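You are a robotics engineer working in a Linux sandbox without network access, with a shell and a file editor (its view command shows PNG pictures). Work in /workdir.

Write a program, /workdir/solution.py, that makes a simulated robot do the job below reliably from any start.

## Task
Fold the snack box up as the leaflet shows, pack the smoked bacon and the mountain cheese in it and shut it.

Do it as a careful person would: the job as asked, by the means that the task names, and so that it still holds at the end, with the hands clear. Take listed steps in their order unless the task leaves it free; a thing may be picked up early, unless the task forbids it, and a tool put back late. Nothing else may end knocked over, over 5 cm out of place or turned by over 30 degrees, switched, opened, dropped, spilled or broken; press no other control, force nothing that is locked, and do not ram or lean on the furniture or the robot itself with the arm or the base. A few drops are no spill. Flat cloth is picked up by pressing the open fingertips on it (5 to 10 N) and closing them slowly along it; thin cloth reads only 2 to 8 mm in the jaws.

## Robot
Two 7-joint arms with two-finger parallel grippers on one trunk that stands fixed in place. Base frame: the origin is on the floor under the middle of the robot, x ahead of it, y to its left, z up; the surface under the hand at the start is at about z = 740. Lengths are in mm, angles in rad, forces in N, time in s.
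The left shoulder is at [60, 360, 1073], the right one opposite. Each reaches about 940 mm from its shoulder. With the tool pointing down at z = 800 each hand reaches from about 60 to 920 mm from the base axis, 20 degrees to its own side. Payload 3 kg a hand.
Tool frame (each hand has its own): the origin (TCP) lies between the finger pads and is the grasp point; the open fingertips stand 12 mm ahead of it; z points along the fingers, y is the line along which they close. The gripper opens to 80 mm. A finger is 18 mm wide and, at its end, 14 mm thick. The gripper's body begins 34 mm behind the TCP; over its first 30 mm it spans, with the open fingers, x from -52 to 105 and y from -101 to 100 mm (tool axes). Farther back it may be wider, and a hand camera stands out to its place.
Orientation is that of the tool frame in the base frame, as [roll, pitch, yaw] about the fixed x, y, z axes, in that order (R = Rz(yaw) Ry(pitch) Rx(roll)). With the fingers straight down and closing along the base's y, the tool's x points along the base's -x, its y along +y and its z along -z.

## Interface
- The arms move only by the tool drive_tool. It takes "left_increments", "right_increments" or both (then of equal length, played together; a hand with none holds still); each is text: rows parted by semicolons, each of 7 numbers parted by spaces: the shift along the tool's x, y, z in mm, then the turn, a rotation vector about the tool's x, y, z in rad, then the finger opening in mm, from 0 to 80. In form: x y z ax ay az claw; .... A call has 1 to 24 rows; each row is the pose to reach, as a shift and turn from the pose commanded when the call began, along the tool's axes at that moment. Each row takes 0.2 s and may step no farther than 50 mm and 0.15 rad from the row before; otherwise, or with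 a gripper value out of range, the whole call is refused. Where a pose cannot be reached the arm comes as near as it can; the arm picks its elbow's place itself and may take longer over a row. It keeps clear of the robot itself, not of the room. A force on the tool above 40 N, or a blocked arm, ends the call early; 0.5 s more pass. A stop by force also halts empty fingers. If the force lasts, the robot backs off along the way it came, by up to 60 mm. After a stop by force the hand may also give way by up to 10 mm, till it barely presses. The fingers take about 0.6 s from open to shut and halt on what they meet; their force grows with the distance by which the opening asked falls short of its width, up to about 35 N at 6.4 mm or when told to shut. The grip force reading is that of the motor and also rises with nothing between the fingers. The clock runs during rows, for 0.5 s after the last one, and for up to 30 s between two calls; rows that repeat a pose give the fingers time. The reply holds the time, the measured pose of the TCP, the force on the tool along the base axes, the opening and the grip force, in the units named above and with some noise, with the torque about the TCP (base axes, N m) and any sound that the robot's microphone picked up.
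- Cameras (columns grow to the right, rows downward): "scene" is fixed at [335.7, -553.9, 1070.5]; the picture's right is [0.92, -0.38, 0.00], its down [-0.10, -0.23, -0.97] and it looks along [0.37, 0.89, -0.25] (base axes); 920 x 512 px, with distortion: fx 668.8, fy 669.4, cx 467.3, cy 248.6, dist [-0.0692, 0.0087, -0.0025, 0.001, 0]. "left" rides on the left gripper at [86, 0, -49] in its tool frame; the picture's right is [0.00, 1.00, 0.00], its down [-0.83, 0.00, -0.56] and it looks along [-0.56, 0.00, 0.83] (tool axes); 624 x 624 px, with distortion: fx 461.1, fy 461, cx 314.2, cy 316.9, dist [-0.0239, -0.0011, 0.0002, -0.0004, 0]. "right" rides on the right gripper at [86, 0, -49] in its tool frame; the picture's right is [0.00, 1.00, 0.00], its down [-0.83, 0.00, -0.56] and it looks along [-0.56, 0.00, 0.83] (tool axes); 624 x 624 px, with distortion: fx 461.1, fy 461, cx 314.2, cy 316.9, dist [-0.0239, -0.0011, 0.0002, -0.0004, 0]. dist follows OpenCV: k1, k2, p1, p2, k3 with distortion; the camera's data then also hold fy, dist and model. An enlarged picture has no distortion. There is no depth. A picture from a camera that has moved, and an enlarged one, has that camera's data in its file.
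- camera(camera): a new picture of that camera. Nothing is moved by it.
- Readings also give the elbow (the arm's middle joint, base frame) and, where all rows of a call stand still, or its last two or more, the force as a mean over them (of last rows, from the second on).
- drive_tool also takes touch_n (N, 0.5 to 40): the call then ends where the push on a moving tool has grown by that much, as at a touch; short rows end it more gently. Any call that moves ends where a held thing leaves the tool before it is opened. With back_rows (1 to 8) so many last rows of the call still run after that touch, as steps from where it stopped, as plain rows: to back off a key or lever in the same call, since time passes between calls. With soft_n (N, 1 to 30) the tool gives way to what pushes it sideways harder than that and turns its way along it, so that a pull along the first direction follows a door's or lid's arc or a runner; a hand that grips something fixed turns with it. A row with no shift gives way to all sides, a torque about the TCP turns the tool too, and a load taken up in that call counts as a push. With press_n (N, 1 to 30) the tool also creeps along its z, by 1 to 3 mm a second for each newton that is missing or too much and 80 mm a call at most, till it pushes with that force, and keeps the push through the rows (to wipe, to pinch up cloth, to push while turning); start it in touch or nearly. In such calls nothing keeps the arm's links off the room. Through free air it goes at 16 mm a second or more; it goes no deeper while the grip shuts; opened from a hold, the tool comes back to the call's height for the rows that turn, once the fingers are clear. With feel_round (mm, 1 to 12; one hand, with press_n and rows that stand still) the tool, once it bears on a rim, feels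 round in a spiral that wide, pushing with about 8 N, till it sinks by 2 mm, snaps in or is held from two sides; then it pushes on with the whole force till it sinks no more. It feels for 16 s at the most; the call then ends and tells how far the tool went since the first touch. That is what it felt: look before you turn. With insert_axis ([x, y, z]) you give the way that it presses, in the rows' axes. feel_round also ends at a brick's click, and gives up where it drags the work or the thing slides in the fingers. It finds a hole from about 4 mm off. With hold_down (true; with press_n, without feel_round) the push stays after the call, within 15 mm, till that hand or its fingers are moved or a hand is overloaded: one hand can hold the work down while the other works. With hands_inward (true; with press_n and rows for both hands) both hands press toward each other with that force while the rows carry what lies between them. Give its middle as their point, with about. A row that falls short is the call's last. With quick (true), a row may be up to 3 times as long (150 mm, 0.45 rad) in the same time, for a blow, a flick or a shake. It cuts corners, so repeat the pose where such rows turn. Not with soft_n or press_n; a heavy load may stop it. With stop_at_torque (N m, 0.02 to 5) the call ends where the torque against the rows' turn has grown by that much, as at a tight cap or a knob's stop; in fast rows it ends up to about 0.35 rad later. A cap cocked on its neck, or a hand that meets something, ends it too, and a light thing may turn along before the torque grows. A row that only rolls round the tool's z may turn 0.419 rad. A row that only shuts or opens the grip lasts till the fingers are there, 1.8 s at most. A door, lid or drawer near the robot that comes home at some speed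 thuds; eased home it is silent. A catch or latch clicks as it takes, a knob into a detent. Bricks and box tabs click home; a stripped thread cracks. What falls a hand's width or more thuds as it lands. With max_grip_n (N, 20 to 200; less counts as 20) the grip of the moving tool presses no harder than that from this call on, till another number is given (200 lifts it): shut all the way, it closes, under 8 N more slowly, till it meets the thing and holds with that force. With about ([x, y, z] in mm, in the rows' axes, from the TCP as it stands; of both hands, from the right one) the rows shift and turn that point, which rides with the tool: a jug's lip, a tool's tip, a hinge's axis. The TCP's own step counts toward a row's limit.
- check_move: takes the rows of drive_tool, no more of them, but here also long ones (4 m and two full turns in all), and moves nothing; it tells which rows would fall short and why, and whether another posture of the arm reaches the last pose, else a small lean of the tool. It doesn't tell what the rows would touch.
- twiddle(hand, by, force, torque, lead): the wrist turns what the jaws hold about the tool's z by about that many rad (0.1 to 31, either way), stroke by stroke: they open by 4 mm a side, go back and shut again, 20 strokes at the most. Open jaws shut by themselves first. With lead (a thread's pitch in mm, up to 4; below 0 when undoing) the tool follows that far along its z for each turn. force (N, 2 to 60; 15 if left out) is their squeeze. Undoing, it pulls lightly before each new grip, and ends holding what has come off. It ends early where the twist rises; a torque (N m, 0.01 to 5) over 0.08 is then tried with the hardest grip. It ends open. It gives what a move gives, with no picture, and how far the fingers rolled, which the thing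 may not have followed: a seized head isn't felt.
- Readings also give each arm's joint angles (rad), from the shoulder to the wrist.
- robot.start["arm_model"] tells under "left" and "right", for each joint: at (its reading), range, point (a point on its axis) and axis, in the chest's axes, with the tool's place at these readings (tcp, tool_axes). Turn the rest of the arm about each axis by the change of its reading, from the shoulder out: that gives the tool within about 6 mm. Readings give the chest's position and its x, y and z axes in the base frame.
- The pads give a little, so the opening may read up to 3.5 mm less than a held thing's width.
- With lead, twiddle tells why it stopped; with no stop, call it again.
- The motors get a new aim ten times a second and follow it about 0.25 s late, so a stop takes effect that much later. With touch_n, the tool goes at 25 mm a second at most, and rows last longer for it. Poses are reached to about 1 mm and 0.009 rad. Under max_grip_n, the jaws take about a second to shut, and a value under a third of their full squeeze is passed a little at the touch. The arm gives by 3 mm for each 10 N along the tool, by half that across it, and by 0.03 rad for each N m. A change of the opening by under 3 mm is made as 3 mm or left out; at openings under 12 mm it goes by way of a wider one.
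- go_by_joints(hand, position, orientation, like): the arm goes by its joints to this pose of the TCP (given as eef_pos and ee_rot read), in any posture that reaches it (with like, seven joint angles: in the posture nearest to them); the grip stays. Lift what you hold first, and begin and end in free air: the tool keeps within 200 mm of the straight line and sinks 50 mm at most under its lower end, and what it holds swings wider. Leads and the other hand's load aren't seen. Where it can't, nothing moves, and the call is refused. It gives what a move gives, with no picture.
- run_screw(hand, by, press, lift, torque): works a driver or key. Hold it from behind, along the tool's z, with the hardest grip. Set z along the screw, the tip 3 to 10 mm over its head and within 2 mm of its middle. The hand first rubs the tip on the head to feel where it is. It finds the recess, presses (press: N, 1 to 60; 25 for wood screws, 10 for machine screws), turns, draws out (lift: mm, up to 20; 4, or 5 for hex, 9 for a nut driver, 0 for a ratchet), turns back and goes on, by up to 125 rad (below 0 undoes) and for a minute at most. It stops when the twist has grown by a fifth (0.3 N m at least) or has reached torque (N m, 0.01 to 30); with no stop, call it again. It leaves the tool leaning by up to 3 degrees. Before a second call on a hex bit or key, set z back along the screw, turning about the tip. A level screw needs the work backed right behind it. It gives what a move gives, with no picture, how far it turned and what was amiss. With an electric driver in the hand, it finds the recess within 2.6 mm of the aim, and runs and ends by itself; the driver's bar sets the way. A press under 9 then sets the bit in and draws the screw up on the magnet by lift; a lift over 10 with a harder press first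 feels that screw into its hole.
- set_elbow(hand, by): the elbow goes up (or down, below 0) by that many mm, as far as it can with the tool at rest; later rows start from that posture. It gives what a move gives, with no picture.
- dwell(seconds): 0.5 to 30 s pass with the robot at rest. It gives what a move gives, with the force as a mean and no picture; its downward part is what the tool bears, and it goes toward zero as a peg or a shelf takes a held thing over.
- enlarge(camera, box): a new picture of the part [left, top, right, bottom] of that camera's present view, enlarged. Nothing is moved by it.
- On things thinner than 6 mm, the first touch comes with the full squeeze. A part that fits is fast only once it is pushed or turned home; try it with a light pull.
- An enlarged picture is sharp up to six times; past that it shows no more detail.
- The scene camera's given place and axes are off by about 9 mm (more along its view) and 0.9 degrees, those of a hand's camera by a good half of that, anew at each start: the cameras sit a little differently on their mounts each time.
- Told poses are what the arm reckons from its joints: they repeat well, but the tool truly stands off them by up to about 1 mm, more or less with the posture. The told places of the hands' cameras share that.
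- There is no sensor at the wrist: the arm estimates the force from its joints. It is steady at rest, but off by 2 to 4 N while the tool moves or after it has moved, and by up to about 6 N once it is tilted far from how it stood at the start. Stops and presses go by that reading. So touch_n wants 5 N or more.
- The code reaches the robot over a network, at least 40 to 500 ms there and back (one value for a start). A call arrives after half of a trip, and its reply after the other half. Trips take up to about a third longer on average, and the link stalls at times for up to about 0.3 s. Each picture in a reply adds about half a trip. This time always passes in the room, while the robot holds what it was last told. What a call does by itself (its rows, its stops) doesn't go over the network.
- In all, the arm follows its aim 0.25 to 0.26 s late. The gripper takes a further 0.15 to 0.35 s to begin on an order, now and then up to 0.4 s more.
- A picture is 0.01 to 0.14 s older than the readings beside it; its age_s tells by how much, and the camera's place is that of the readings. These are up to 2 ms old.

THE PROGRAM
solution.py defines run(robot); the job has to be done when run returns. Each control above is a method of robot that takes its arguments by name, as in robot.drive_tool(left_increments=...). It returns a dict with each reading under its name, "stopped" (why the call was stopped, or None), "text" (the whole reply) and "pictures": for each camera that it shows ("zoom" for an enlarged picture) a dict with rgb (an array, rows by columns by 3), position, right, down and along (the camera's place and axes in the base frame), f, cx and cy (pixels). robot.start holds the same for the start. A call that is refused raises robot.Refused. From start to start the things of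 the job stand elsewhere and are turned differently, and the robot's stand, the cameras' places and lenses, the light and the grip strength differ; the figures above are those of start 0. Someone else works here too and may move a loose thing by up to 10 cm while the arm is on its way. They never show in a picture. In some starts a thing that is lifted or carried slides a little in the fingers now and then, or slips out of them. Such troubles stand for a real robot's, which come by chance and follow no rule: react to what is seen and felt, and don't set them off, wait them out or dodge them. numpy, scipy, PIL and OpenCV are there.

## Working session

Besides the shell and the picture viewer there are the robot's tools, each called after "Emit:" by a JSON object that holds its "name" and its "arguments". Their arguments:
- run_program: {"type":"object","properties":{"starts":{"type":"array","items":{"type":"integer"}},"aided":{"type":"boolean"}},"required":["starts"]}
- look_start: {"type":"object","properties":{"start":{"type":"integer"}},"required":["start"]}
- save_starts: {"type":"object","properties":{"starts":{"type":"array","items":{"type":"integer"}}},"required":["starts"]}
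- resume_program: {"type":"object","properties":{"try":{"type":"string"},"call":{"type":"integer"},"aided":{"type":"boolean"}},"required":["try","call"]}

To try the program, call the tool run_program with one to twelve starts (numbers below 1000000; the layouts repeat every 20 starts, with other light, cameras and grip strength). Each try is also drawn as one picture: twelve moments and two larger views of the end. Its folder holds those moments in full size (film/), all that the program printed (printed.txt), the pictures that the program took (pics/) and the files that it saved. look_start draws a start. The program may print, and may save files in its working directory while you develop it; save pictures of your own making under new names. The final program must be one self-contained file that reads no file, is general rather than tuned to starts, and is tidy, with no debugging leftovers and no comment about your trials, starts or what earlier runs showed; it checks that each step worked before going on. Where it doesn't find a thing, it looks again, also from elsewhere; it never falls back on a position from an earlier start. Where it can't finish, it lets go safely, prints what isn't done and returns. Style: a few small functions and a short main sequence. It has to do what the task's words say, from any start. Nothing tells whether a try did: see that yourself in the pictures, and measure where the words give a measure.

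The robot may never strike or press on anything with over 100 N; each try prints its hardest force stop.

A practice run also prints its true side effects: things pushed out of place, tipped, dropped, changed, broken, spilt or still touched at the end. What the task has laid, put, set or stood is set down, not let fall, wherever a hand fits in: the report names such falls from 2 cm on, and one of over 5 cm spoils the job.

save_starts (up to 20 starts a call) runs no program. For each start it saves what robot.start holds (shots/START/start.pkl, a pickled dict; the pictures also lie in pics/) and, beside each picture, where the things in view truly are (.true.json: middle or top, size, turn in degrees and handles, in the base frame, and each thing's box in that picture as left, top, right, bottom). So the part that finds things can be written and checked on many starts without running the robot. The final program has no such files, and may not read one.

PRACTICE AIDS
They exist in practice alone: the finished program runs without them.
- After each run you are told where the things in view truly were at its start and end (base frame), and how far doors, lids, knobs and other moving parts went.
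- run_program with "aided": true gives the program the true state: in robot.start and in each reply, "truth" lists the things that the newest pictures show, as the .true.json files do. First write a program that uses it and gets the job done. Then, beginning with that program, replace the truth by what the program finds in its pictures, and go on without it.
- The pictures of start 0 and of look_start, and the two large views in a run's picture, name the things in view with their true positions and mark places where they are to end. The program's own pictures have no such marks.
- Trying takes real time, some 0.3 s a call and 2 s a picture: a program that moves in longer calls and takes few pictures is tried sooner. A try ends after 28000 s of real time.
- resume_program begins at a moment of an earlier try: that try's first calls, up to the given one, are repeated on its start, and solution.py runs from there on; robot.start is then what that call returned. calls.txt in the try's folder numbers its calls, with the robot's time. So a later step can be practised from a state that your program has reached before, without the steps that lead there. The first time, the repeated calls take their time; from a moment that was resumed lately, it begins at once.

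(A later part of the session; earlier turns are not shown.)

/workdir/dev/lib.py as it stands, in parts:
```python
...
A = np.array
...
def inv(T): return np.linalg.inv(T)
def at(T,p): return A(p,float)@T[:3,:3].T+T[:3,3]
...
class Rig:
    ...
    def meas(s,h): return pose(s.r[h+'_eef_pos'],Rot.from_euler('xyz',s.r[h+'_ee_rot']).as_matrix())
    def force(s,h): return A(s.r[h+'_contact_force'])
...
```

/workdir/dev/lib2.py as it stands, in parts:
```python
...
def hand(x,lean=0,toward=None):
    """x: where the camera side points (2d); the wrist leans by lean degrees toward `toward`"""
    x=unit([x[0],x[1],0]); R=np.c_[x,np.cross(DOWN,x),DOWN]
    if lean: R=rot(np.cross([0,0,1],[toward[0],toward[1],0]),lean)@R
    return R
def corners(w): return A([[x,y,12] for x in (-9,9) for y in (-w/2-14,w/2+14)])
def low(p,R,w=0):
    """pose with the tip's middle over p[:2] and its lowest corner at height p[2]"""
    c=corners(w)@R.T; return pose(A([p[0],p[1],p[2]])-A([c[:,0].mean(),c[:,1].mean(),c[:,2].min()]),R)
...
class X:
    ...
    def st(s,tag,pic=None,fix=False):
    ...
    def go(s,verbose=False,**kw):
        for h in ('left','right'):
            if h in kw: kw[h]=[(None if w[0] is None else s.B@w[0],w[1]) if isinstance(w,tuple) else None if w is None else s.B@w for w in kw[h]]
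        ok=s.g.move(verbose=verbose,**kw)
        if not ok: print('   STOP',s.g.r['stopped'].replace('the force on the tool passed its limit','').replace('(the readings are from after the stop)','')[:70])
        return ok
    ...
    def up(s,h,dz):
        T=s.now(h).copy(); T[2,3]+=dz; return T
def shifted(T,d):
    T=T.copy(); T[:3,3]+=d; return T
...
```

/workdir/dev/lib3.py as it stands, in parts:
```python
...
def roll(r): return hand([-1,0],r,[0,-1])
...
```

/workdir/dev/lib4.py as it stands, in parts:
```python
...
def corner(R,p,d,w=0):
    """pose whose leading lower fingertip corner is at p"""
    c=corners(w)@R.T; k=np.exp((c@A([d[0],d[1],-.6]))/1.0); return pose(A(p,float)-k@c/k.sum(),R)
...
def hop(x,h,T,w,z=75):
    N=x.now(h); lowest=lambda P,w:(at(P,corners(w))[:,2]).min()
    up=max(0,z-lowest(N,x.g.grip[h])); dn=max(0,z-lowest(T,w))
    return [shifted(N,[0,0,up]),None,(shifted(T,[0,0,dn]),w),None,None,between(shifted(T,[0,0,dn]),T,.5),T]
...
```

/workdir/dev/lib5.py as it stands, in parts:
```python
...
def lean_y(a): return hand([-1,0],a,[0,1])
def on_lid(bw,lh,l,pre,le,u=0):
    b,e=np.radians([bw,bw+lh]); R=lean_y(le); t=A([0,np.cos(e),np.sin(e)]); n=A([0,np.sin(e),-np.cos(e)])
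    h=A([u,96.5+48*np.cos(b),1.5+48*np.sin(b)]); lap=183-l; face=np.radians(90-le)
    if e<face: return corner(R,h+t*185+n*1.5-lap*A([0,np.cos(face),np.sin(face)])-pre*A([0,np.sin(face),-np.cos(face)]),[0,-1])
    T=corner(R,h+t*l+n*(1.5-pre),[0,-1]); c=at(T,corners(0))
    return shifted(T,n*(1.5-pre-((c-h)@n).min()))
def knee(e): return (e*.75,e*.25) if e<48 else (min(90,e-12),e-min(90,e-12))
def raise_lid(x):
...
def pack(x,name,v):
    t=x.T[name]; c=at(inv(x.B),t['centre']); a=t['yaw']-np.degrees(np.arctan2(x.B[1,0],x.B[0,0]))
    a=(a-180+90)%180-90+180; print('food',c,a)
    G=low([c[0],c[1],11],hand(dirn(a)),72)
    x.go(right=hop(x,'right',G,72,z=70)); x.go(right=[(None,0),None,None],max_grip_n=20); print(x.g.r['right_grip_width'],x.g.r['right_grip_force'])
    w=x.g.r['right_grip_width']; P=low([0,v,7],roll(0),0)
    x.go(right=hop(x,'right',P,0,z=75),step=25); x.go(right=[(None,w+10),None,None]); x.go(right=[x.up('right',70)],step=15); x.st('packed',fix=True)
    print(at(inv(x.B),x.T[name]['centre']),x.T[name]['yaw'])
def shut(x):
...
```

```bash
cd /workdir; cat > dev/lib6.py <<'EOF'
def tipz(x,h):
    return at(inv(x.B)@x.g.meas(h),corners(x.g.r[h+'_grip_width']))[:,2].min()
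def skim(x,h,P):
    """returns commanded z at which the tip just clears the table"""
    x.go(**{h:[P(5),None]},step=5); sag=tipz(x,h)-5
    x.go(**{h:[P(-2),None]},step=4); zc=tipz(x,h)
    print('   sag %.2f contact %.2f'%(sag,zc),x.g.force(h))
    return zc+.7-sag
def bend4(x,h,Rof,hinge,out,depth,top,pre=10,wait=0):
    hinge=A([*hinge,0.]); out=A([*out,0.])
    P=lambda r,z,a=0: corner(Rof(a),hinge+out*r+Z*z,-out)
    def Q(a,lap,pre):
        R=Rof(a); ramp=-(R[:,2]@out)/-R[2,2]
        t=np.radians(a); p=np.interp(a,[25,60],[pre,3]); lap=np.interp(a,[30,80],[lap,11])
        if a<=90: return P(depth*np.cos(t)+1.5*np.sin(t)-p-lap*min(ramp,1/np.tan(t+1e-3)),max(depth*np.sin(t)-lap,z0),a)
        return P((depth-10)*np.cos(t)-1.5*np.sin(t),1.5+(depth-12.5)*np.sin(t)+1.5*np.cos(t),a)
    x.go(**{h:hop(x,h,P(depth+5,14),0)})
    z0=skim(x,h,lambda z:P(depth+5,z))
    x.go(**{h:[P(depth+5,z0),None,P(depth-pre,z0)]},step=3); x.st('pushed'); print(tipz(x,h))
    x.go(**{h:[Q(a,0,pre) for a in np.arange(4,29,4*48/depth)]}); x.st('first')
    x.go(**{h:[P(depth+3,15),P(depth+3,z0+1),P(depth-pre,z0+1)]},step=5); x.st('again')
    x.go(**{h:[Q(a,5,pre) for a in np.arange(4,91,4*48/depth)]}); x.st('lifted')
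    x.go(**{h:[Q(a,12,0) for a in list(np.arange(96,top,6))+[top,top]]}); x.st('top')
    if wait: x.g.r=x.robot.dwell(seconds=wait); x.st('held')
    x.go(**{h:[Q(a,12,0) for a in np.arange(top,top-75,-10)]}); x.st('rest',fix=True)
EOF
cat > dev/e14.py <<'EOF'
QUIET=True
def run(robot):
    x=X(robot)
    bend4(x,'left',lambda a:lean_y(np.interp(a,[30,90],[0,22])),(50,327.5),(0,1),40,166,wait=5,pre=8)
    x.go(left=[x.up('left',60),low([50,380,80],lean_y(0))]); x.go(right=[x.up('right',80)]); x.st('creased','left',fix=True)
EOF
cat dev/lib.py dev/lib2.py dev/lib3.py dev/lib4.py dev/lib5.py dev/lib6.py dev/e14.py > solution.py; sed -n 100,112p runs/041_start6/calls.txt | cut -c1-150
```

```text
100 290.4 s drive_tool
101 292.6 s drive_tool
102 295.5 s drive_tool
103 300.0 s drive_tool
104 303.3 s drive_tool
105 309.3 s dwell
106 311.9 s drive_tool
107 315.0 s drive_tool
108 317.5 s drive_tool
109 319.6 s drive_tool
110 322.6 s drive_tool
111 327.3 s drive_tool
112 331.1 s drive_tool
```

Emit:
{"name": "resume_program", "arguments": {"try": "041_start6", "call": 106, "aided": true}}

```text
start 6: the program ran to its end; ended at 348 s after 13 calls; force stops 0; side effects: none; picture: runs/044_start6/film.png
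truly, at the start (base frame, mm): snack box middle [680.0, 127.0, 741.0], turned 0.0 degrees; smoked bacon middle [702.0, -226.0, 757.0], turned -87.0 degrees; snack box inside top [680.0, 129.0, 743.0], turned 0.0 degrees; mountain cheese middle [610.0, -231.0, 757.0], turned -87.0 degrees; snack box left back ear middle [564.0, 247.0, 741.0], turned to 0.0 degrees (shut 90.0, open 0.0); snack box left side middle [565.0, 127.0, 741.0], turned to 0.0 degrees (shut 90.0, open 0.0); snack box back wall middle [680.0, 248.0, 741.0], turned to -0.0 degrees (shut 90.0, open 0.0); snack box left lid wing middle [573.0, 366.0, 741.0], turned to 0.0 degrees (shut 90.0, open 0.0); picnic board middle [656.0, -228.0, 744.0], turned -87.0 degrees; snack box lid middle [679.0, 364.0, 741.0], turned to 0.0 degrees (shut 90.0, open 0.0); snack box left front ear middle [566.0, 4.0, 741.0], turned to -0.0 degrees (shut 90.0, open 0.0); snack box inner wall middle [682.0, -48.0, 741.0], turned to 0.0 degrees (shut 90.0, open 0.0); snack box right back ear middle [795.0, 248.0, 741.0], turned to 0.0 degrees (shut 90.0, open 0.0); snack box front wall middle [681.0, 7.0, 741.0], turned to -0.0 degrees (shut 90.0, open 0.0); snack box wall top middle [681.0, -21.0, 741.0], turned to -0.0 degrees (shut 90.0, open 0.0); snack box right side middle [796.0, 128.0, 741.0], turned to 0.0 degrees (shut 90.0, open 0.0)
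truly, at the end (base frame, mm): snack box middle [566.0, -28.0, 742.0], turned -1.0 degrees; smoked bacon middle [702.0, -226.0, 757.0], turned -87.0 degrees; snack box inside top [566.0, -27.0, 743.0], turned -1.0 degrees; mountain cheese middle [610.0, -231.0, 757.0], turned -87.0 degrees; snack box lid middle [570.0, 208.0, 741.0], turned to 0.0 degrees (shut 90.0, open 0.0); snack box lid flap middle [572.0, 298.0, 761.0], turned to 94.9 degrees (shut 90.0, open 0.0); snack box left lid wing middle [483.0, 213.0, 760.0], turned to 90.3 degrees (shut 90.0, open 0.0); snack box back wall middle [568.0, 92.0, 742.0], turned to -0.0 degrees (shut 90.0, open 0.0); snack box right lid wing middle [658.0, 210.0, 760.0], turned to 86.3 degrees (shut 90.0, open 0.0); snack box left back ear middle [503.0, 66.0, 766.0], turned to 89.5 degrees (shut 90.0, open 0.0); snack box right back ear middle [633.0, 64.0, 766.0], turned to 89.0 degrees (shut 90.0, open 0.0); snack box left side middle [474.0, -27.0, 766.0], turned to 88.9 degrees (shut 90.0, open 0.0); snack box right side middle [658.0, -30.0, 766.0], turned to 88.9 degrees (shut 90.0, open 0.0); snack box wall top middle [564.0, -122.0, 790.0], turned to 84.4 degrees (shut 90.0, open 0.0); snack box front wall middle [564.0, -125.0, 766.0], turned to 89.4 degrees (shut 90.0, open 0.0); leaflet middle [950.0, 117.0, 873.0], turned -94.0 degrees
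truly, parts that move: snack box left back ear turns from 90 (shut) to 0 (open) degrees: 0 at the start, 0 to 89.5 on the way, 89.5 at the end; snack box left side turns from 90 (shut) to 0 (open) degrees: 0 at the start, 0 to 89 on the way, 88.9 at the end; snack box back wall turns from 90 (shut) to 0 (open) degrees: -0 at the start, -0 to -0 on the way, -0 at the end; snack box left lid wing turns from 90 (shut) to 0 (open) degrees: 0 at the start, 0 to 90.3 on the way, 90.3 at the end; snack box lid turns from 90 (shut) to 0 (open) degrees: 0 at the start, 0 to 0 on the way, 0 at the end; snack box left front ear turns from 90 (shut) to 0 (open) degrees: -0 at the start, -0 to -0 on the way, -0 at the end; snack box inner wall turns from 90 (shut) to 0 (open) degrees: 0 at the start, 0 to 0 on the way, 0 at the end; snack box right back ear turns from 90 (shut) to 0 (open) degrees: 0 at the start, 0 to 89 on the way, 89 at the end
  312 start llw=90 rlw=86 [567.1 -27. ] 0.0 tilt 0 [ 0.3 -0.9 -0.5] [-2.8 -2.3 19.8]
   sag 0.36 contact 0.26 [-1.   0.8  5.4]
  322 pushed llw=90 rlw=86 [566.6 -27.5] -1.0 tilt 0 [ 3.8 10.1 -0.8] [-2.8 -2.8 19.4]
0.7507722191667181
  324 first llw=90 lf=26 rlw=86 [566.6 -27.5] -1.0 tilt 0 [ 3.5  6.8 -2.5] [-3.1 -3.6 20. ]
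  327 again llw=90 lf=9 rlw=86 [566.6 -27.5] -1.0 tilt 0 [1.7 6.5 0.1] [-2.6 -3.1 19.3]
  332 lifted llw=90 lf=86 rlw=86 [566.4 -28. ] -1.0 tilt 0 [ 2.1  5.  -0.1] [-2.3 -4.  19.5]
  336 top llw=90 lf=160 rlw=86 [566.4 -28. ] -1.0 tilt 0 [-3.4  1.6 15.5] [-1.6 -2.9 18.7]
  342 held llw=90 lf=161 rlw=86 [566.4 -28. ] -1.0 tilt 0 [-3.3  1.6 15.4] [-1.5 -2.9 18.6]
  344 rest llw=90 lf=98 rlw=86 [566.4 -28. ] -1.0 tilt 0 [-0.1 -1.9 -0.8] [-2.2 -3.8 19.5]
  348 creased llw=90 lf=95 rlw=86 [566.  -28.4] -1.0 tilt 0 [ 1.1 -1.9 -0.8] [-0.3  1.3  3.5]
```

```bash
cd /workdir; cat > dev/e15.py <<'EOF'
QUIET=True
def run(robot):
    x=X(robot)
    raise_lid(x)
    x.st('food','scene')
    pack(x,'smoked bacon',42); pack(x,'mountain cheese',-30)
    shut(x)
EOF
cat dev/lib.py dev/lib2.py dev/lib3.py dev/lib4.py dev/lib5.py dev/lib6.py dev/e15.py > solution.py; tail -3 runs/044_start6/calls.txt | cut -c1-150
```

```text
117 346.2 s drive_tool
118 347.6 s drive_tool
119 348.1 s camera
```

Emit:
{"name": "resume_program", "arguments": {"try": "044_start6", "call": 118, "aided": true}}

```text
start 6: the program ran to its end; ended at 461 s after 39 calls; force stops 3, the hardest at 76 N; side effects: none; picture: runs/045_start6/film.png
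truly, at the start (base frame, mm): snack box middle [680.0, 127.0, 741.0], turned 0.0 degrees; smoked bacon middle [702.0, -226.0, 757.0], turned -87.0 degrees; snack box inside top [680.0, 129.0, 743.0], turned 0.0 degrees; mountain cheese middle [610.0, -231.0, 757.0], turned -87.0 degrees; snack box left back ear middle [564.0, 247.0, 741.0], turned to 0.0 degrees (shut 90.0, open 0.0); snack box left side middle [565.0, 127.0, 741.0], turned to 0.0 degrees (shut 90.0, open 0.0); snack box back wall middle [680.0, 248.0, 741.0], turned to -0.0 degrees (shut 90.0, open 0.0); snack box left lid wing middle [573.0, 366.0, 741.0], turned to 0.0 degrees (shut 90.0, open 0.0); picnic board middle [656.0, -228.0, 744.0], turned -87.0 degrees; snack box lid middle [679.0, 364.0, 741.0], turned to 0.0 degrees (shut 90.0, open 0.0); snack box left front ear middle [566.0, 4.0, 741.0], turned to -0.0 degrees (shut 90.0, open 0.0); snack box inner wall middle [682.0, -48.0, 741.0], turned to 0.0 degrees (shut 90.0, open 0.0); snack box right back ear middle [795.0, 248.0, 741.0], turned to 0.0 degrees (shut 90.0, open 0.0); snack box front wall middle [681.0, 7.0, 741.0], turned to -0.0 degrees (shut 90.0, open 0.0); snack box wall top middle [681.0, -21.0, 741.0], turned to -0.0 degrees (shut 90.0, open 0.0); snack box right side middle [796.0, 128.0, 741.0], turned to 0.0 degrees (shut 90.0, open 0.0)
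truly, at the end (base frame, mm): snack box middle [566.0, -26.0, 741.0], turned -1.0 degrees; smoked bacon middle [566.0, 15.0, 752.0], turned 0.0 degrees; snack box inside top [566.0, -25.0, 743.0], turned -1.0 degrees; mountain cheese middle [566.0, -57.0, 752.0], turned -1.0 degrees; snack box front wall middle [565.0, -123.0, 766.0], turned to 89.4 degrees (shut 90.0, open 0.0); snack box wall top middle [565.0, -120.0, 790.0], turned to 83.2 degrees (shut 90.0, open 0.0); snack box inner wall middle [565.0, -116.0, 767.0], turned to 95.9 degrees (shut 90.0, open 0.0); snack box left front ear middle [502.0, -119.0, 766.0], turned to 89.6 degrees (shut 90.0, open 0.0); picnic board middle [656.0, -228.0, 744.0], turned -87.0 degrees; snack box left side middle [474.0, -25.0, 766.0], turned to 88.9 degrees (shut 90.0, open 0.0); snack box right side middle [658.0, -28.0, 766.0], turned to 88.9 degrees (shut 90.0, open 0.0); snack box left back ear middle [503.0, 68.0, 766.0], turned to 89.4 degrees (shut 90.0, open 0.0); snack box right back ear middle [633.0, 66.0, 766.0], turned to 88.9 degrees (shut 90.0, open 0.0); snack box back wall middle [568.0, 94.0, 742.0], turned to 2.3 degrees (shut 90.0, open 0.0); snack box lid middle [570.0, 210.0, 744.0], turned to -1.7 degrees (shut 90.0, open 0.0); snack box left lid wing middle [483.0, 214.0, 763.0], turned to 90.2 degrees (shut 90.0, open 0.0)
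truly, parts that move: snack box left back ear turns from 90 (shut) to 0 (open) degrees: 0 at the start, 0 to 89.5 on the way, 89.4 at the end; snack box left side turns from 90 (shut) to 0 (open) degrees: 0 at the start, 0 to 89 on the way, 88.9 at the end; snack box back wall turns from 90 (shut) to 0 (open) degrees: -0 at the start, -0.1 to 21.6 on the way, 2.3 at the end; snack box left lid wing turns from 90 (shut) to 0 (open) degrees: 0 at the start, 0 to 90.3 on the way, 90.2 at the end; snack box lid turns from 90 (shut) to 0 (open) degrees: 0 at the start, -2 to 14.6 on the way, -1.7 at the end; snack box left front ear turns from 90 (shut) to 0 (open) degrees: -0 at the start, -0 to 89.6 on the way, 89.6 at the end; snack box inner wall turns from 90 (shut) to 0 (open) degrees: 0 at the start, 0 to 95.9 on the way, 95.9 at the end; snack box right back ear turns from 90 (shut) to 0 (open) degrees: 0 at the start, 0 to 89 on the way, 88.9 at the end
[ 0.2 -2.1  1.3]
  365 first bw=22 llw=90 l=15 lf=96 rlw=86 [566.2 -27.4] -1.0 tilt 1 [ 1.2  1.3 -2.7] [ 0.3 -3.   1.5]
  368 off bw=2 llw=90 lf=95 rlw=86 [565.7 -27.4] -1.0 tilt 0 [-0.3 -0.6  0.4] [ 0.6 -1.3  2.5]
   STOP stopped in row 3 (left hand):  at 40 N ; the commanded pose is now the
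  369 60 bw=2 llw=90 lf=95 rlw=86 [565.7 -27.4] -1.0 tilt 0 [ 0.4 -4.8  0.4] [ 1.  -1.3  1.8]
  376 104 bw=2 llw=90 l=-2 lf=95 rlw=86 [565.8 -27.4] -1.0 tilt 0 [ 1.6  1.  -0.5] [0.1 1.4 1.6]
  380 rest bw=2 llw=90 l=-2 lf=95 rlw=86 [566.  -27.4] -1.0 tilt 0 [ 1.8 -1.3 -1. ] [0.7 0.5 2. ]
  382 raised bw=2 llw=90 l=-2 lf=95 rlw=86 [566.  -27.4] -1.0 tilt 0 [ 2.  -1.4 -1.1] [ 1.4 -0.6  1.1]
  382 food llw=90 l=-2 lf=95 rlw=86 [565.9 -27.4] -1.0 tilt 0 [ 2.  -1.4 -1.1] [ 1.4 -0.6  1.1]
food [ 139.6 -196.1   17. ] 94.04074714334786
49.8 17.9
  400 packed bw=2 llw=90 l=-2 lf=95 rlw=86 [566.  -27.4] -1.0 tilt 0 [ 0.9 -1.6 -0.4] [0.2 0.3 1.3]
[-0.8 41.4 12. ] 0.0
food [  47.7 -202.8   17. ] 94.04074714334786
51.9 16.5
  416 packed bw=2 llw=90 l=-2 lf=95 rlw=86 [566.  -27.4] -1.0 tilt 0 [ 0.6 -1.4 -1.4] [0.7 0.7 0.8]
[ -0.5 -30.6  12. ] -1.0
  421 stop llw=90 l=-2 lf=95 rlw=86 [565.7 -26.4] -1.0 tilt 0 [ 0.3 -1.1 -1.4] [0.  1.4 0.6]
   STOP stopped in row 9 (left hand):  at 76 N ; the commanded pose is now the
   STOP stopped in row 3 (left hand):  at 48 N ; the commanded pose is now the
  425 100 llw=90 l=-2 lf=95 rlw=86 [566.1 -26.4] -1.0 tilt 0 [-0.9  1.   3.3] [-0.7  1.8  1.1]
  433 e 125 bw=2 llw=90 l=-2 rlw=86 [566.4 -26.5] -1.0 tilt 0 [1.3 0.  0.1] [0.  0.8 1. ]
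  435 e 141 bw=2 llw=90 l=-2 rlw=86 [566.4 -26.5] -1.0 tilt 0 [ 1.4 -1.1  0.3] [0.  1.1 1. ]
  436 e 153 bw=2 llw=90 l=-2 rlw=86 [566.4 -26.5] -1.0 tilt 0 [ 1.  -0.1 -0.6] [0.  1.1 0.9]
  438 e 161 bw=2 llw=90 l=-2 rlw=86 [566.4 -26.4] -1.0 tilt 0 [ 1.7 -0.6  0. ] [-0.7  1.1  0.8]
  440 e 167 bw=2 llw=90 l=-2 rlw=86 [566.4 -26.4] -1.0 tilt 0 [ 1.3 -1.  -0.3] [1.  3.  1.8]
  442 e 173 bw=2 llw=90 l=-2 rlw=86 [566.4 -26.4] -1.0 tilt 0 [ 1.2 -0.2 -0.2] [0.9 3.1 1.8]
  444 e 179 bw=2 llw=90 l=-2 rlw=86 [566.4 -26.4] -1.0 tilt 0 [-0.2 -0.8 -0.5] [1.  3.3 1.8]
  445 e 181 bw=2 llw=90 l=-2 rlw=86 [566.4 -26.4] -1.0 tilt 0 [ 0.  -0.7 -0.5] [1.  3.2 1.8]
  447 press bw=2 llw=90 l=-2 rlw=86 [566.4 -26.4] -1.0 tilt 0 [ 1.2 -1.8 -1.2] [0.9 3.1 1.9]
  450 off bw=2 llw=90 l=-2 rlw=86 [566.4 -26.4] -1.0 tilt 0 [ 0.3 -0.9 -1.1] [0.9 3.3 1.9]
  461 later bw=2 llw=90 l=-2 [566.4 -26.4] -1.0 tilt 0 [ 0.3 -0.9 -1.2] [1.  3.2 1.8]
```

```bash
cd /workdir; cat >> dev/lib6.py <<'EOF'
def raise_lid(x):
    x.go(right=hop(x,'right',low([0,-93,25],roll(0),36),36)); x.go(right=[(None,0),None,None],max_grip_n=25); x.st('pinch',fix=True)
    P=lambda v,z: corner(lean_y(0),[0,v,z],[0,-1])
    x.go(left=hop(x,'left',P(338,12),0))
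    z0=skim(x,'left',lambda z:P(338,z))
    x.go(left=[P(338,z0),None,P(324,z0)],step=3); x.st('pushed')
    L=lambda e: on_lid(*knee(e),np.interp(e,[22,45],[183,166]),np.interp(e,[20,45],[4,2]),np.interp(e,[5,20,50,90],[0,28,28,20]))
    x.go(left=[L(e) for e in np.arange(1.5,23,1.5)],step=15); x.st('22')
    x.go(left=[L(e) for e in np.arange(24,47,2)],step=15); x.st('46')
    x.go(left=[L(e) for e in np.arange(50,75,4)],step=20); x.st('74')
    x.go(left=[L(e) for e in np.arange(78,111,4)],step=20); x.st('110')
    x.g.r=x.robot.dwell(seconds=4)
    x.go(left=[L(e) for e in np.arange(104,39,-8)]+[shifted(L(40),[0,40,10])]); x.st('rest')
    x.go(right=[(None,36),None,None,x.up('right',60)],step=15); x.st('raised',fix=True)
EOF
cat dev/lib.py dev/lib2.py dev/lib3.py dev/lib4.py dev/lib5.py dev/lib6.py dev/e15.py > solution.py
```

```text
(no output)
```

Emit:
{"name": "resume_program", "arguments": {"try": "044_start6", "call": 118, "aided": true}}

```text
start 6: the program ran to its end; ended at 463 s after 40 calls; force stops 7, the hardest at 54 N; side effects: none; picture: runs/046_start6/film.png
truly, at the start (base frame, mm): snack box middle [680.0, 127.0, 741.0], turned 0.0 degrees; smoked bacon middle [702.0, -226.0, 757.0], turned -87.0 degrees; snack box inside top [680.0, 129.0, 743.0], turned 0.0 degrees; mountain cheese middle [610.0, -231.0, 757.0], turned -87.0 degrees; snack box left back ear middle [564.0, 247.0, 741.0], turned to 0.0 degrees (shut 90.0, open 0.0); snack box left side middle [565.0, 127.0, 741.0], turned to 0.0 degrees (shut 90.0, open 0.0); snack box back wall middle [680.0, 248.0, 741.0], turned to -0.0 degrees (shut 90.0, open 0.0); snack box left lid wing middle [573.0, 366.0, 741.0], turned to 0.0 degrees (shut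 90.0, open 0.0); picnic board middle [656.0, -228.0, 744.0], turned -87.0 degrees; snack box lid middle [679.0, 364.0, 741.0], turned to 0.0 degrees (shut 90.0, open 0.0); snack box left front ear middle [566.0, 4.0, 741.0], turned to -0.0 degrees (shut 90.0, open 0.0); snack box inner wall middle [682.0, -48.0, 741.0], turned to 0.0 degrees (shut 90.0, open 0.0); snack box right back ear middle [795.0, 248.0, 741.0], turned to 0.0 degrees (shut 90.0, open 0.0); snack box front wall middle [681.0, 7.0, 741.0], turned to -0.0 degrees (shut 90.0, open 0.0); snack box wall top middle [681.0, -21.0, 741.0], turned to -0.0 degrees (shut 90.0, open 0.0); snack box right side middle [796.0, 128.0, 741.0], turned to 0.0 degrees (shut 90.0, open 0.0)
truly, at the end (base frame, mm): snack box middle [587.0, -61.0, 741.0], turned 0.0 degrees; smoked bacon middle [588.0, -25.0, 752.0], turned 2.0 degrees; snack box inside top [587.0, -59.0, 743.0], turned 0.0 degrees; mountain cheese middle [586.0, -90.0, 752.0], turned 1.0 degrees; snack box front wall middle [587.0, -158.0, 766.0], turned to 89.5 degrees (shut 90.0, open 0.0); snack box wall top middle [587.0, -155.0, 790.0], turned to 82.7 degrees (shut 90.0, open 0.0); snack box inner wall middle [587.0, -151.0, 767.0], turned to 96.3 degrees (shut 90.0, open 0.0); picnic board middle [657.0, -235.0, 744.0], turned -88.0 degrees; snack box left side middle [495.0, -61.0, 766.0], turned to 88.7 degrees (shut 90.0, open 0.0); snack box right side middle [679.0, -61.0, 766.0], turned to 88.7 degrees (shut 90.0, open 0.0); snack box lid flap middle [586.0, 181.0, 912.0], turned to 95.1 degrees (shut 90.0, open 0.0); snack box left lid wing middle [497.0, 126.0, 845.0], turned to 83.7 degrees (shut 90.0, open 0.0); snack box right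 lid wing middle [675.0, 126.0, 845.0], turned to 83.5 degrees (shut 90.0, open 0.0); snack box left back ear middle [521.0, 32.0, 766.0], turned to 89.7 degrees (shut 90.0, open 0.0); snack box lid middle [586.0, 138.0, 831.0], turned to 27.2 degrees (shut 90.0, open 0.0); snack box right back ear middle [652.0, 33.0, 766.0], turned to 89.2 degrees (shut 90.0, open 0.0)
truly, parts that move: snack box left back ear turns from 90 (shut) to 0 (open) degrees: 0 at the start, 0 to 125.9 on the way, 89.7 at the end; snack box left side turns from 90 (shut) to 0 (open) degrees: 0 at the start, 0 to 89 on the way, 88.7 at the end; snack box back wall turns from 90 (shut) to 0 (open) degrees: -0 at the start, -0.1 to 67.2 on the way, 23 at the end; snack box left lid wing turns from 90 (shut) to 0 (open) degrees: 0 at the start, 0 to 90.3 on the way, 83.7 at the end; snack box lid turns from 90 (shut) to 0 (open) degrees: 0 at the start, 0 to 65.2 on the way, 27.2 at the end; snack box left front ear turns from 90 (shut) to 0 (open) degrees: -0 at the start, -0 to -0 on the way, -0 at the end; snack box inner wall turns from 90 (shut) to 0 (open) degrees: 0 at the start, 0 to 96.3 on the way, 96.3 at the end; snack box right back ear turns from 90 (shut) to 0 (open) degrees: 0 at the start, 0 to 122.8 on the way, 89.2 at the end
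st bw=22 llw=90 l=30 lf=95 rlw=86 [566.2 -27.4] -1.0 tilt 0 [ 1.8 -1.2 -0.4] [ 1.  -0.3  1.3]
  386 raised bw=22 llw=90 l=30 lf=95 rlw=86 [566.2 -27.4] -1.0 tilt 0 [ 1.4 -0.9 -0.6] [-0.1  0.4  1.5]
  386 food llw=90 l=30 lf=95 rlw=86 [566.2 -27.4] -1.0 tilt 0 [ 1.4 -0.9 -0.6] [-0.1  0.4  1.5]
food [ 139.5 -196.    17. ] 94.06984828756379
49.8 17.7
  404 packed bw=22 llw=90 l=30 lf=95 rlw=86 [566.2 -27.4] -1.0 tilt 0 [ 0.9 -0.7 -0.5] [ 0.4 -0.2  1.6]
[ 1.  43.4 12. ] -1.0
food [  47.6 -202.7   17. ] 94.06984828756379
51.9 16.9
  421 packed bw=22 llw=90 l=30 lf=95 rlw=86 [566.2 -27.4] -1.0 tilt 0 [ 0.6 -1.6 -0.2] [0.4 0.2 2. ]
[  0.4 -30.6  12. ] 0.0
  426 stop llw=90 l=30 lf=95 rlw=86 [566.3 -26.1] -1.0 tilt 0 [ 0.6 -0.4  0.3] [0.1 1.2 2.7]
  432 100 bw=52 llw=90 l=58 lf=95 rlw=86 [566.2 -26. ] -1.0 tilt 0 [ 1.3 -0.8  0.2] [0.6 1.3 1.9]
  434 e 125 bw=56 llw=90 l=65 lf=95 rlw=86 [570.  -32.8] -1.0 tilt 2 [-1.7 22.1 28.2] [-1.1 -8.6  1.4]
   STOP stopped in row 2 (left hand):  at 48 N ; the commanded pose is now the
  435 e 141 bw=59 llw=89 l=64 lf=95 rlw=85 [571.8 -35.2] -2.0 tilt 1 [0.5 4.  1.9] [-0.6 -2.8  2.6]
   STOP stopped in row 3 (left hand):  at 52 N ; the commanded pose is now the
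  437 e 153 bw=61 llw=88 l=63 lf=95 rlw=84 [575.6 -41.6] -2.0 tilt 0 [2.  3.  2.4] [-1.  -2.2  2.3]
   STOP stopped in row 3 (left hand):  at 48 N ; the commanded pose is now the
  439 e 161 bw=62 llw=88 l=62 lf=95 rlw=84 [579.2 -46.2] -2.0 tilt 0 [1.5 2.8 5.7] [-0.6 -2.6  2.4]
   STOP stopped in row 3 (left hand):  at 51 N ; the commanded pose is now the
  441 e 167 bw=64 llw=86 l=62 lf=95 rlw=84 [581.  -51.8] -2.0 tilt 0 [0.4 0.4 6.3] [-0.6  2.2  2.8]
   STOP stopped in row 4 (left hand):  at 53 N ; the commanded pose is now the
  443 e 173 bw=65 llw=86 l=61 lf=96 rlw=84 [584.  -57.2] -1.0 tilt 0 [1.2 1.7 5.6] [-0.6  1.3  2.1]
   STOP stopped in row 3 (left hand):  at 49 N ; the commanded pose is now the
  444 e 179 bw=66 llw=85 l=61 lf=96 rlw=84 [585.4 -58.6] 0.0 tilt 0 [0.2 1.9 7.3] [-0.2  2.5  3.2]
   STOP stopped in row 3 (left hand):  at 54 N ; the commanded pose is now the
  446 e 181 bw=67 llw=84 l=60 lf=96 rlw=84 [586.8 -61.2] 0.0 tilt 0 [-0.4  0.8  7.5] [0.2 1.5 2.2]
  448 press bw=67 llw=84 l=60 lf=96 rlw=84 [586.8 -61.2] 0.0 tilt 0 [-0.6 -2.1 13.6] [-0.1  1.7  2.7]
  451 off bw=23 llw=84 l=27 lf=95 rlw=84 [586.8 -61.2] 0.0 tilt 0 [ 1.  -0.5 -1.7] [-0.2  1.8  2.5]
  462 later bw=23 llw=84 l=27 rlw=84 [586.8 -61.2] 0.0 tilt 0 [ 0.9 -0.5 -1.7] [-0.3  1.8  2.5]
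```

```bash
cd /workdir; head -16 runs/046_start6/printed.txt | cut -c1-170; ls runs/046_start6/film | head -20
```

```text
  348 start llw=90 lf=95 rlw=86 [566.  -28.4] -1.0 tilt 0 [ 1.1 -1.9 -0.8] [-0.3  1.3  3.5]
  355 pinch llw=90 lf=95 rlw=86 [566.2 -27.4] -1.0 tilt 0 [ 1.1 -2.1 -0.9] [1.3 0.1 1.4]
   sag -0.37 contact 0.38 [-1.1 -0.6  5.7]
  363 pushed llw=90 lf=110 rlw=86 [566.1 -28.8] -1.0 tilt 0 [ 0.9  4.5 -0.9] [ 0.2 -3.2  1.5]
  367 22 bw=12 llw=90 l=11 lf=95 rlw=86 [565.8 -27.4] -1.0 tilt 1 [ 0.8  1.1 -2.4] [ 1.3 -0.7  1.6]
  370 46 bw=15 llw=90 l=36 lf=95 rlw=86 [565.8 -27.6] -1.0 tilt 0 [ 1.8  2.8 -2.2] [0.4 0.  1.7]
  373 74 bw=26 llw=90 l=54 lf=95 rlw=86 [566.2 -26.8] -1.0 tilt 2 [ 0.3  1.9 -1.8] [ 0.7 -0.2  1.7]
  376 110 bw=54 llw=90 l=63 lf=95 rlw=86 [565.6 -26.6] -1.0 tilt 1 [ 2.1  0.  -1.1] [ 0.5 -0.4  1.1]
  384 rest bw=22 llw=90 l=30 lf=95 rlw=86 [566.2 -27.4] -1.0 tilt 0 [ 1.8 -1.2 -0.4] [ 1.  -0.3  1.3]
  386 raised bw=22 llw=90 l=30 lf=95 rlw=86 [566.2 -27.4] -1.0 tilt 0 [ 1.4 -0.9 -0.6] [-0.1  0.4  1.5]
  386 food llw=90 l=30 lf=95 rlw=86 [566.2 -27.4] -1.0 tilt 0 [ 1.4 -0.9 -0.6] [-0.1  0.4  1.5]
food [ 139.5 -196.    17. ] 94.06984828756379
49.8 17.7
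  404 packed bw=22 llw=90 l=30 lf=95 rlw=86 [566.2 -27.4] -1.0 tilt 0 [ 0.9 -0.7 -0.5] [ 0.4 -0.2  1.6]
[ 1.  43.4 12. ] -1.0
food [  47.6 -202.7   17. ] 94.06984828756379
00_346s.png
01_367s.png
02_367s.png
03_387s.png
04_387s.png
05_409s.png
06_409s.png
07_432s.png
08_432s.png
09_462s.png
10_462s.png
11_463s.png
```

View /workdir/runs/046_start6/film.png

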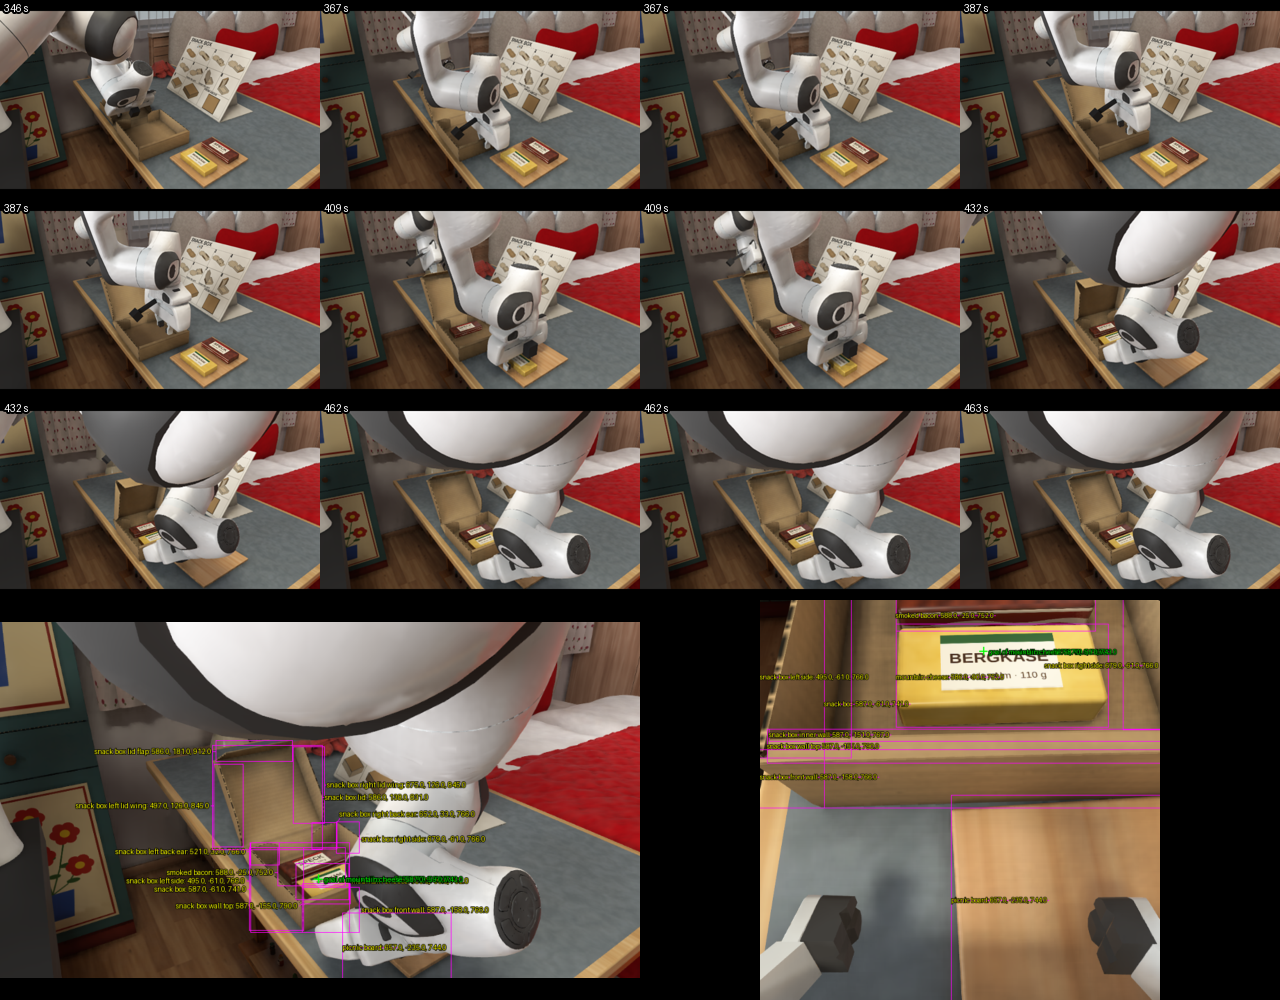

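```bash
cd /workdir; cat >> dev/lib6.py <<'EOF'
def F(v,z,le,w=80): return corner(lean_y(le),[0,v,z],[0,-1],w)
def polar(r,a,le): return F(96.5+r*np.cos(np.radians(a)),r*np.sin(np.radians(a)),le)
def shut(x):
    S=corner(hand([0,1],55,[0,-1]),[0,-99,38],[0,1],80)
    x.go(right=hop(x,'right',shifted(S,[0,-12,0]),80,z=60)+[None,S]); x.st('stop')
    x.go(left=[(shifted(polar(198,35,30),[0,20,0]),80),None,None],step=20)
    x.go(left=[polar(np.interp(a,[55,75],[198,190]),a,np.interp(a,[55,85],[30,38])) for a in np.arange(35,86,5)],step=15); x.st('S1')
    x.go(left=[F(126,85,38)],step=10); x.st('S2')
    x.go(left=[F(100,83,38)],step=5); x.st('S3a')
    x.go(left=[F(70,80,38)],step=5); x.st('S3b')
    def arc(e):
        d=np.interp(e,[130,150,180],[42,55,74]); t=np.radians(e); le=np.interp(e,[130,180],[38,12]); R=lean_y(le)
        n=A([0,np.sin(t),-np.cos(t)]); h=A([0,96.5,49.5]); T=F(96.5+d*np.cos(t),49.5+d*np.sin(t),le)
        c=at(T,corners(80)); c=c[np.argsort(c[:,1])[:2]]; c=np.r_[c,c+14*R[:,1]*np.sign(R[1,1])]
        return shifted(T,n*(-1-((c-h)@n).min()))
    for a,b in ((132,141),(144,151),(152,157)):
        x.go(left=[arc(e) for e in np.arange(a,b,2)],step=15); x.st('e %d'%b)
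    x.go(right=[shifted(S,[0,-60,0])])
    for a,b in ((158,163),(164,169),(170,175),(176,181)):
        x.go(left=[arc(e) for e in np.arange(a,b,2)],step=15); x.st('e %d'%b)
    x.go(left=[x.up('left',-5),None,None],step=2); x.st('press')
    x.go(left=[shifted(x.up('left',80),[0,20,0])],step=8); x.st('off')
    x.g.r=x.robot.dwell(seconds=10); x.st('later','left')
EOF
cat > dev/e16.py <<'EOF'
QUIET=False
def run(robot):
    x=X(robot)
    shut(x)
EOF
cat dev/lib.py dev/lib2.py dev/lib3.py dev/lib4.py dev/lib5.py dev/lib6.py dev/e16.py > solution.py; awk '$2>415 && $2<428' runs/046_start6/calls.txt
```

```text
140 416.9 s drive_tool
141 418.9 s drive_tool
142 420.7 s drive_tool
143 425.9 s drive_tool
144 427.4 s drive_tool
```

Emit:
{"name": "resume_program", "arguments": {"try": "046_start6", "call": 142, "aided": true}}

```text
start 6: the program ran to its end; ended at 470 s after 18 calls; force stops 0; side effects: snack box lid is still touched; picture: runs/047_start6/film.png
truly, at the start (base frame, mm): snack box middle [680.0, 127.0, 741.0], turned 0.0 degrees; smoked bacon middle [702.0, -226.0, 757.0], turned -87.0 degrees; snack box inside top [680.0, 129.0, 743.0], turned 0.0 degrees; mountain cheese middle [610.0, -231.0, 757.0], turned -87.0 degrees; snack box left back ear middle [564.0, 247.0, 741.0], turned to 0.0 degrees (shut 90.0, open 0.0); snack box left side middle [565.0, 127.0, 741.0], turned to 0.0 degrees (shut 90.0, open 0.0); snack box back wall middle [680.0, 248.0, 741.0], turned to -0.0 degrees (shut 90.0, open 0.0); snack box left lid wing middle [573.0, 366.0, 741.0], turned to 0.0 degrees (shut 90.0, open 0.0); picnic board middle [656.0, -228.0, 744.0], turned -87.0 degrees; snack box lid middle [679.0, 364.0, 741.0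], turned to 0.0 degrees (shut 90.0, open 0.0); snack box left front ear middle [566.0, 4.0, 741.0], turned to -0.0 degrees (shut 90.0, open 0.0); snack box inner wall middle [682.0, -48.0, 741.0], turned to 0.0 degrees (shut 90.0, open 0.0); snack box right back ear middle [795.0, 248.0, 741.0], turned to 0.0 degrees (shut 90.0, open 0.0); snack box front wall middle [681.0, 7.0, 741.0], turned to -0.0 degrees (shut 90.0, open 0.0); snack box wall top middle [681.0, -21.0, 741.0], turned to -0.0 degrees (shut 90.0, open 0.0); snack box right side middle [796.0, 128.0, 741.0], turned to 0.0 degrees (shut 90.0, open 0.0)
truly, at the end (base frame, mm): snack box middle [566.0, -34.0, 741.0], turned -1.0 degrees; smoked bacon middle [568.0, -7.0, 752.0], turned 5.0 degrees; snack box inside top [566.0, -32.0, 743.0], turned -1.0 degrees; mountain cheese middle [566.0, -63.0, 752.0], turned -1.0 degrees; snack box lid middle [567.0, 20.0, 858.0], turned to 58.0 degrees (shut 90.0, open 0.0); snack box front wall middle [564.0, -131.0, 766.0], turned to 89.4 degrees (shut 90.0, open 0.0); snack box wall top middle [564.0, -127.0, 790.0], turned to 82.8 degrees (shut 90.0, open 0.0); snack box inner wall middle [564.0, -124.0, 767.0], turned to 96.3 degrees (shut 90.0, open 0.0); snack box back wall middle [568.0, 70.0, 764.0], turned to 71.5 degrees (shut 90.0, open 0.0); picnic board middle [656.0, -228.0, 744.0], turned -87.0 degrees; snack box right lid wing middle [655.0, 1.0, 848.0], turned to 86.4 degrees (shut 90.0, open 0.0); snack box left lid wing middle [479.0, 5.0, 848.0], turned to 88.0 degrees (shut 90.0, open 0.0); snack box right back ear middle [633.0, 59.0, 766.0], turned to 88.2 degrees (shut 90.0, open 0.0); snack box left back ear middle [504.0, 61.0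, 765.0], turned to 89.6 degrees (shut 90.0, open 0.0); snack box lid flap middle [566.0, -52.0, 915.0], turned to 94.7 degrees (shut 90.0, open 0.0); snack box right side middle [658.0, -36.0, 766.0], turned to 89.4 degrees (shut 90.0, open 0.0)
truly, parts that move: snack box left back ear turns from 90 (shut) to 0 (open) degrees: 0 at the start, 0 to 144.7 on the way, 89.6 at the end; snack box left side turns from 90 (shut) to 0 (open) degrees: 0 at the start, 0 to 90.2 on the way, 90.2 at the end; snack box back wall turns from 90 (shut) to 0 (open) degrees: -0 at the start, -0.1 to 90.5 on the way, 71.5 at the end; snack box left lid wing turns from 90 (shut) to 0 (open) degrees: 0 at the start, 0 to 90.3 on the way, 88 at the end; snack box lid turns from 90 (shut) to 0 (open) degrees: 0 at the start, 0 to 91.6 on the way, 58 at the end; snack box left front ear turns from 90 (shut) to 0 (open) degrees: -0 at the start, -0 to -0 on the way, -0 at the end; snack box inner wall turns from 90 (shut) to 0 (open) degrees: 0 at the start, 0 to 96.3 on the way, 96.3 at the end; snack box right back ear turns from 90 (shut) to 0 (open) degrees: 0 at the start, 0 to 121.6 on the way, 88.2 at the end
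  421 start bw=22 fw=89 lbe=90 llw=90 ls=89 l=30 lf=95 rbe=89 rlw=86 rs=89 wt=83 [566.2 -27.4] -1.0 tilt 0 [ 0.6 -1.6 -0.2] [0.4 0.2 2. ]
  426 stop bw=22 fw=90 lbe=89 llw=90 ls=89 l=30 lf=95 rbe=89 rlw=86 rs=89 wt=83 [566.2 -25.6] -1.0 tilt 0 [ 0.9 -0.7 -0.3] [-0.3  0.   2.8]
  433 S1 bw=47 fw=89 lbe=89 llw=90 ls=89 l=52 lf=95 rbe=89 rlw=86 rs=89 wt=83 [566.2 -20.6] -1.0 tilt 0 [ 1.3  0.9 -0.6] [0.6 0.4 2.7]
  436 S2 bw=42 fw=89 lbe=89 llw=90 ls=89 l=62 lf=95 rbe=89 rlw=86 rs=89 wt=83 [566.2 -21.4] -1.0 tilt 0 [1.  0.8 2. ] [1.1 0.3 2.5]
  438 S3a bw=50 fw=90 lbe=93 llw=90 ls=89 l=68 lf=95 rbe=94 rlw=86 rs=89 wt=83 [566.2 -27.8] -1.0 tilt 0 [1.6 7.3 4. ] [ 1.3 -2.8  1.9]
  441 S3b bw=66 fw=90 lbe=124 llw=89 ls=89 l=61 lf=95 rbe=119 rlw=84 rs=89 wt=83 [568.8 -34.4] -2.0 tilt 0 [ 1.3 16.7 12.8] [  1.3 -12.7   2.6]
  443 e 141 bw=69 fw=91 lbe=129 llw=88 ls=89 l=59 lf=95 rbe=122 rlw=84 rs=89 wt=83 [569.8 -37.4] -2.0 tilt 0 [ 4.2 12.5  3.8] [  0.8 -12.7   1. ]
  444 e 151 bw=80 fw=91 lbe=145 llw=86 ls=90 l=54 lf=95 rbe=89 rlw=85 rs=89 wt=83 [569.4 -35.6] -2.0 tilt 0 [-1.6 22.  16.5] [ -0.4 -15.    2.1]
  446 e 157 bw=90 fw=90 lbe=90 llw=88 ls=90 l=69 lf=95 rbe=90 rlw=87 rs=89 wt=83 [566.2 -26.2] -1.0 tilt 0 [1.4 0.9 0.1] [-0.3 -0.4  1.9]
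  449 e 163 bw=90 fw=89 lbe=90 llw=88 ls=90 l=73 lf=95 rbe=90 rlw=87 rs=89 wt=83 [566.6 -28.8] -1.0 tilt 0 [2.4 1.8 1.9] [-0.9  2.3  2.5]
  450 e 169 bw=90 fw=89 lbe=90 llw=88 ls=90 l=79 lf=96 rbe=90 rlw=87 rs=89 wt=83 [566.2 -32.2] -1.0 tilt 0 [0.7 1.6 2.3] [-0.8  2.5  2.6]
  452 e 175 bw=90 fw=89 lbe=90 llw=88 ls=90 l=85 lf=95 rbe=90 rlw=88 rs=89 wt=83 [566.2 -32.8] -1.0 tilt 0 [2.1 1.9 1.7] [-0.9  2.3  2.4]
  453 e 181 bw=90 fw=89 lbe=90 llw=88 ls=90 l=91 lf=95 rbe=90 rlw=88 rs=89 wt=83 [566.2 -33.4] -1.0 tilt 0 [1.2 2.4 3.4] [-0.9  2.2  2.4]
  455 press bw=90 fw=89 lbe=90 llw=88 ls=90 l=92 lf=95 rbe=90 rlw=88 rs=89 wt=83 [566.2 -33.8] -1.0 tilt 0 [-0.9  3.4 10.7] [-1.   2.4  2.4]
  458 off bw=72 fw=89 lbe=90 llw=88 ls=90 l=58 lf=95 rbe=88 rlw=86 rs=89 wt=83 [566.2 -33.8] -1.0 tilt 0 [ 0.8 -0.9 -1.5] [-0.9  2.7  2.2]
  469 later bw=72 fw=89 lbe=90 llw=88 ls=90 l=58 lf=95 rbe=88 rlw=86 rs=89 wt=83 [566.2 -33.8] -1.0 tilt 0 [ 1.  -0.8 -1.3] [-0.9  2.8  2.2]
```

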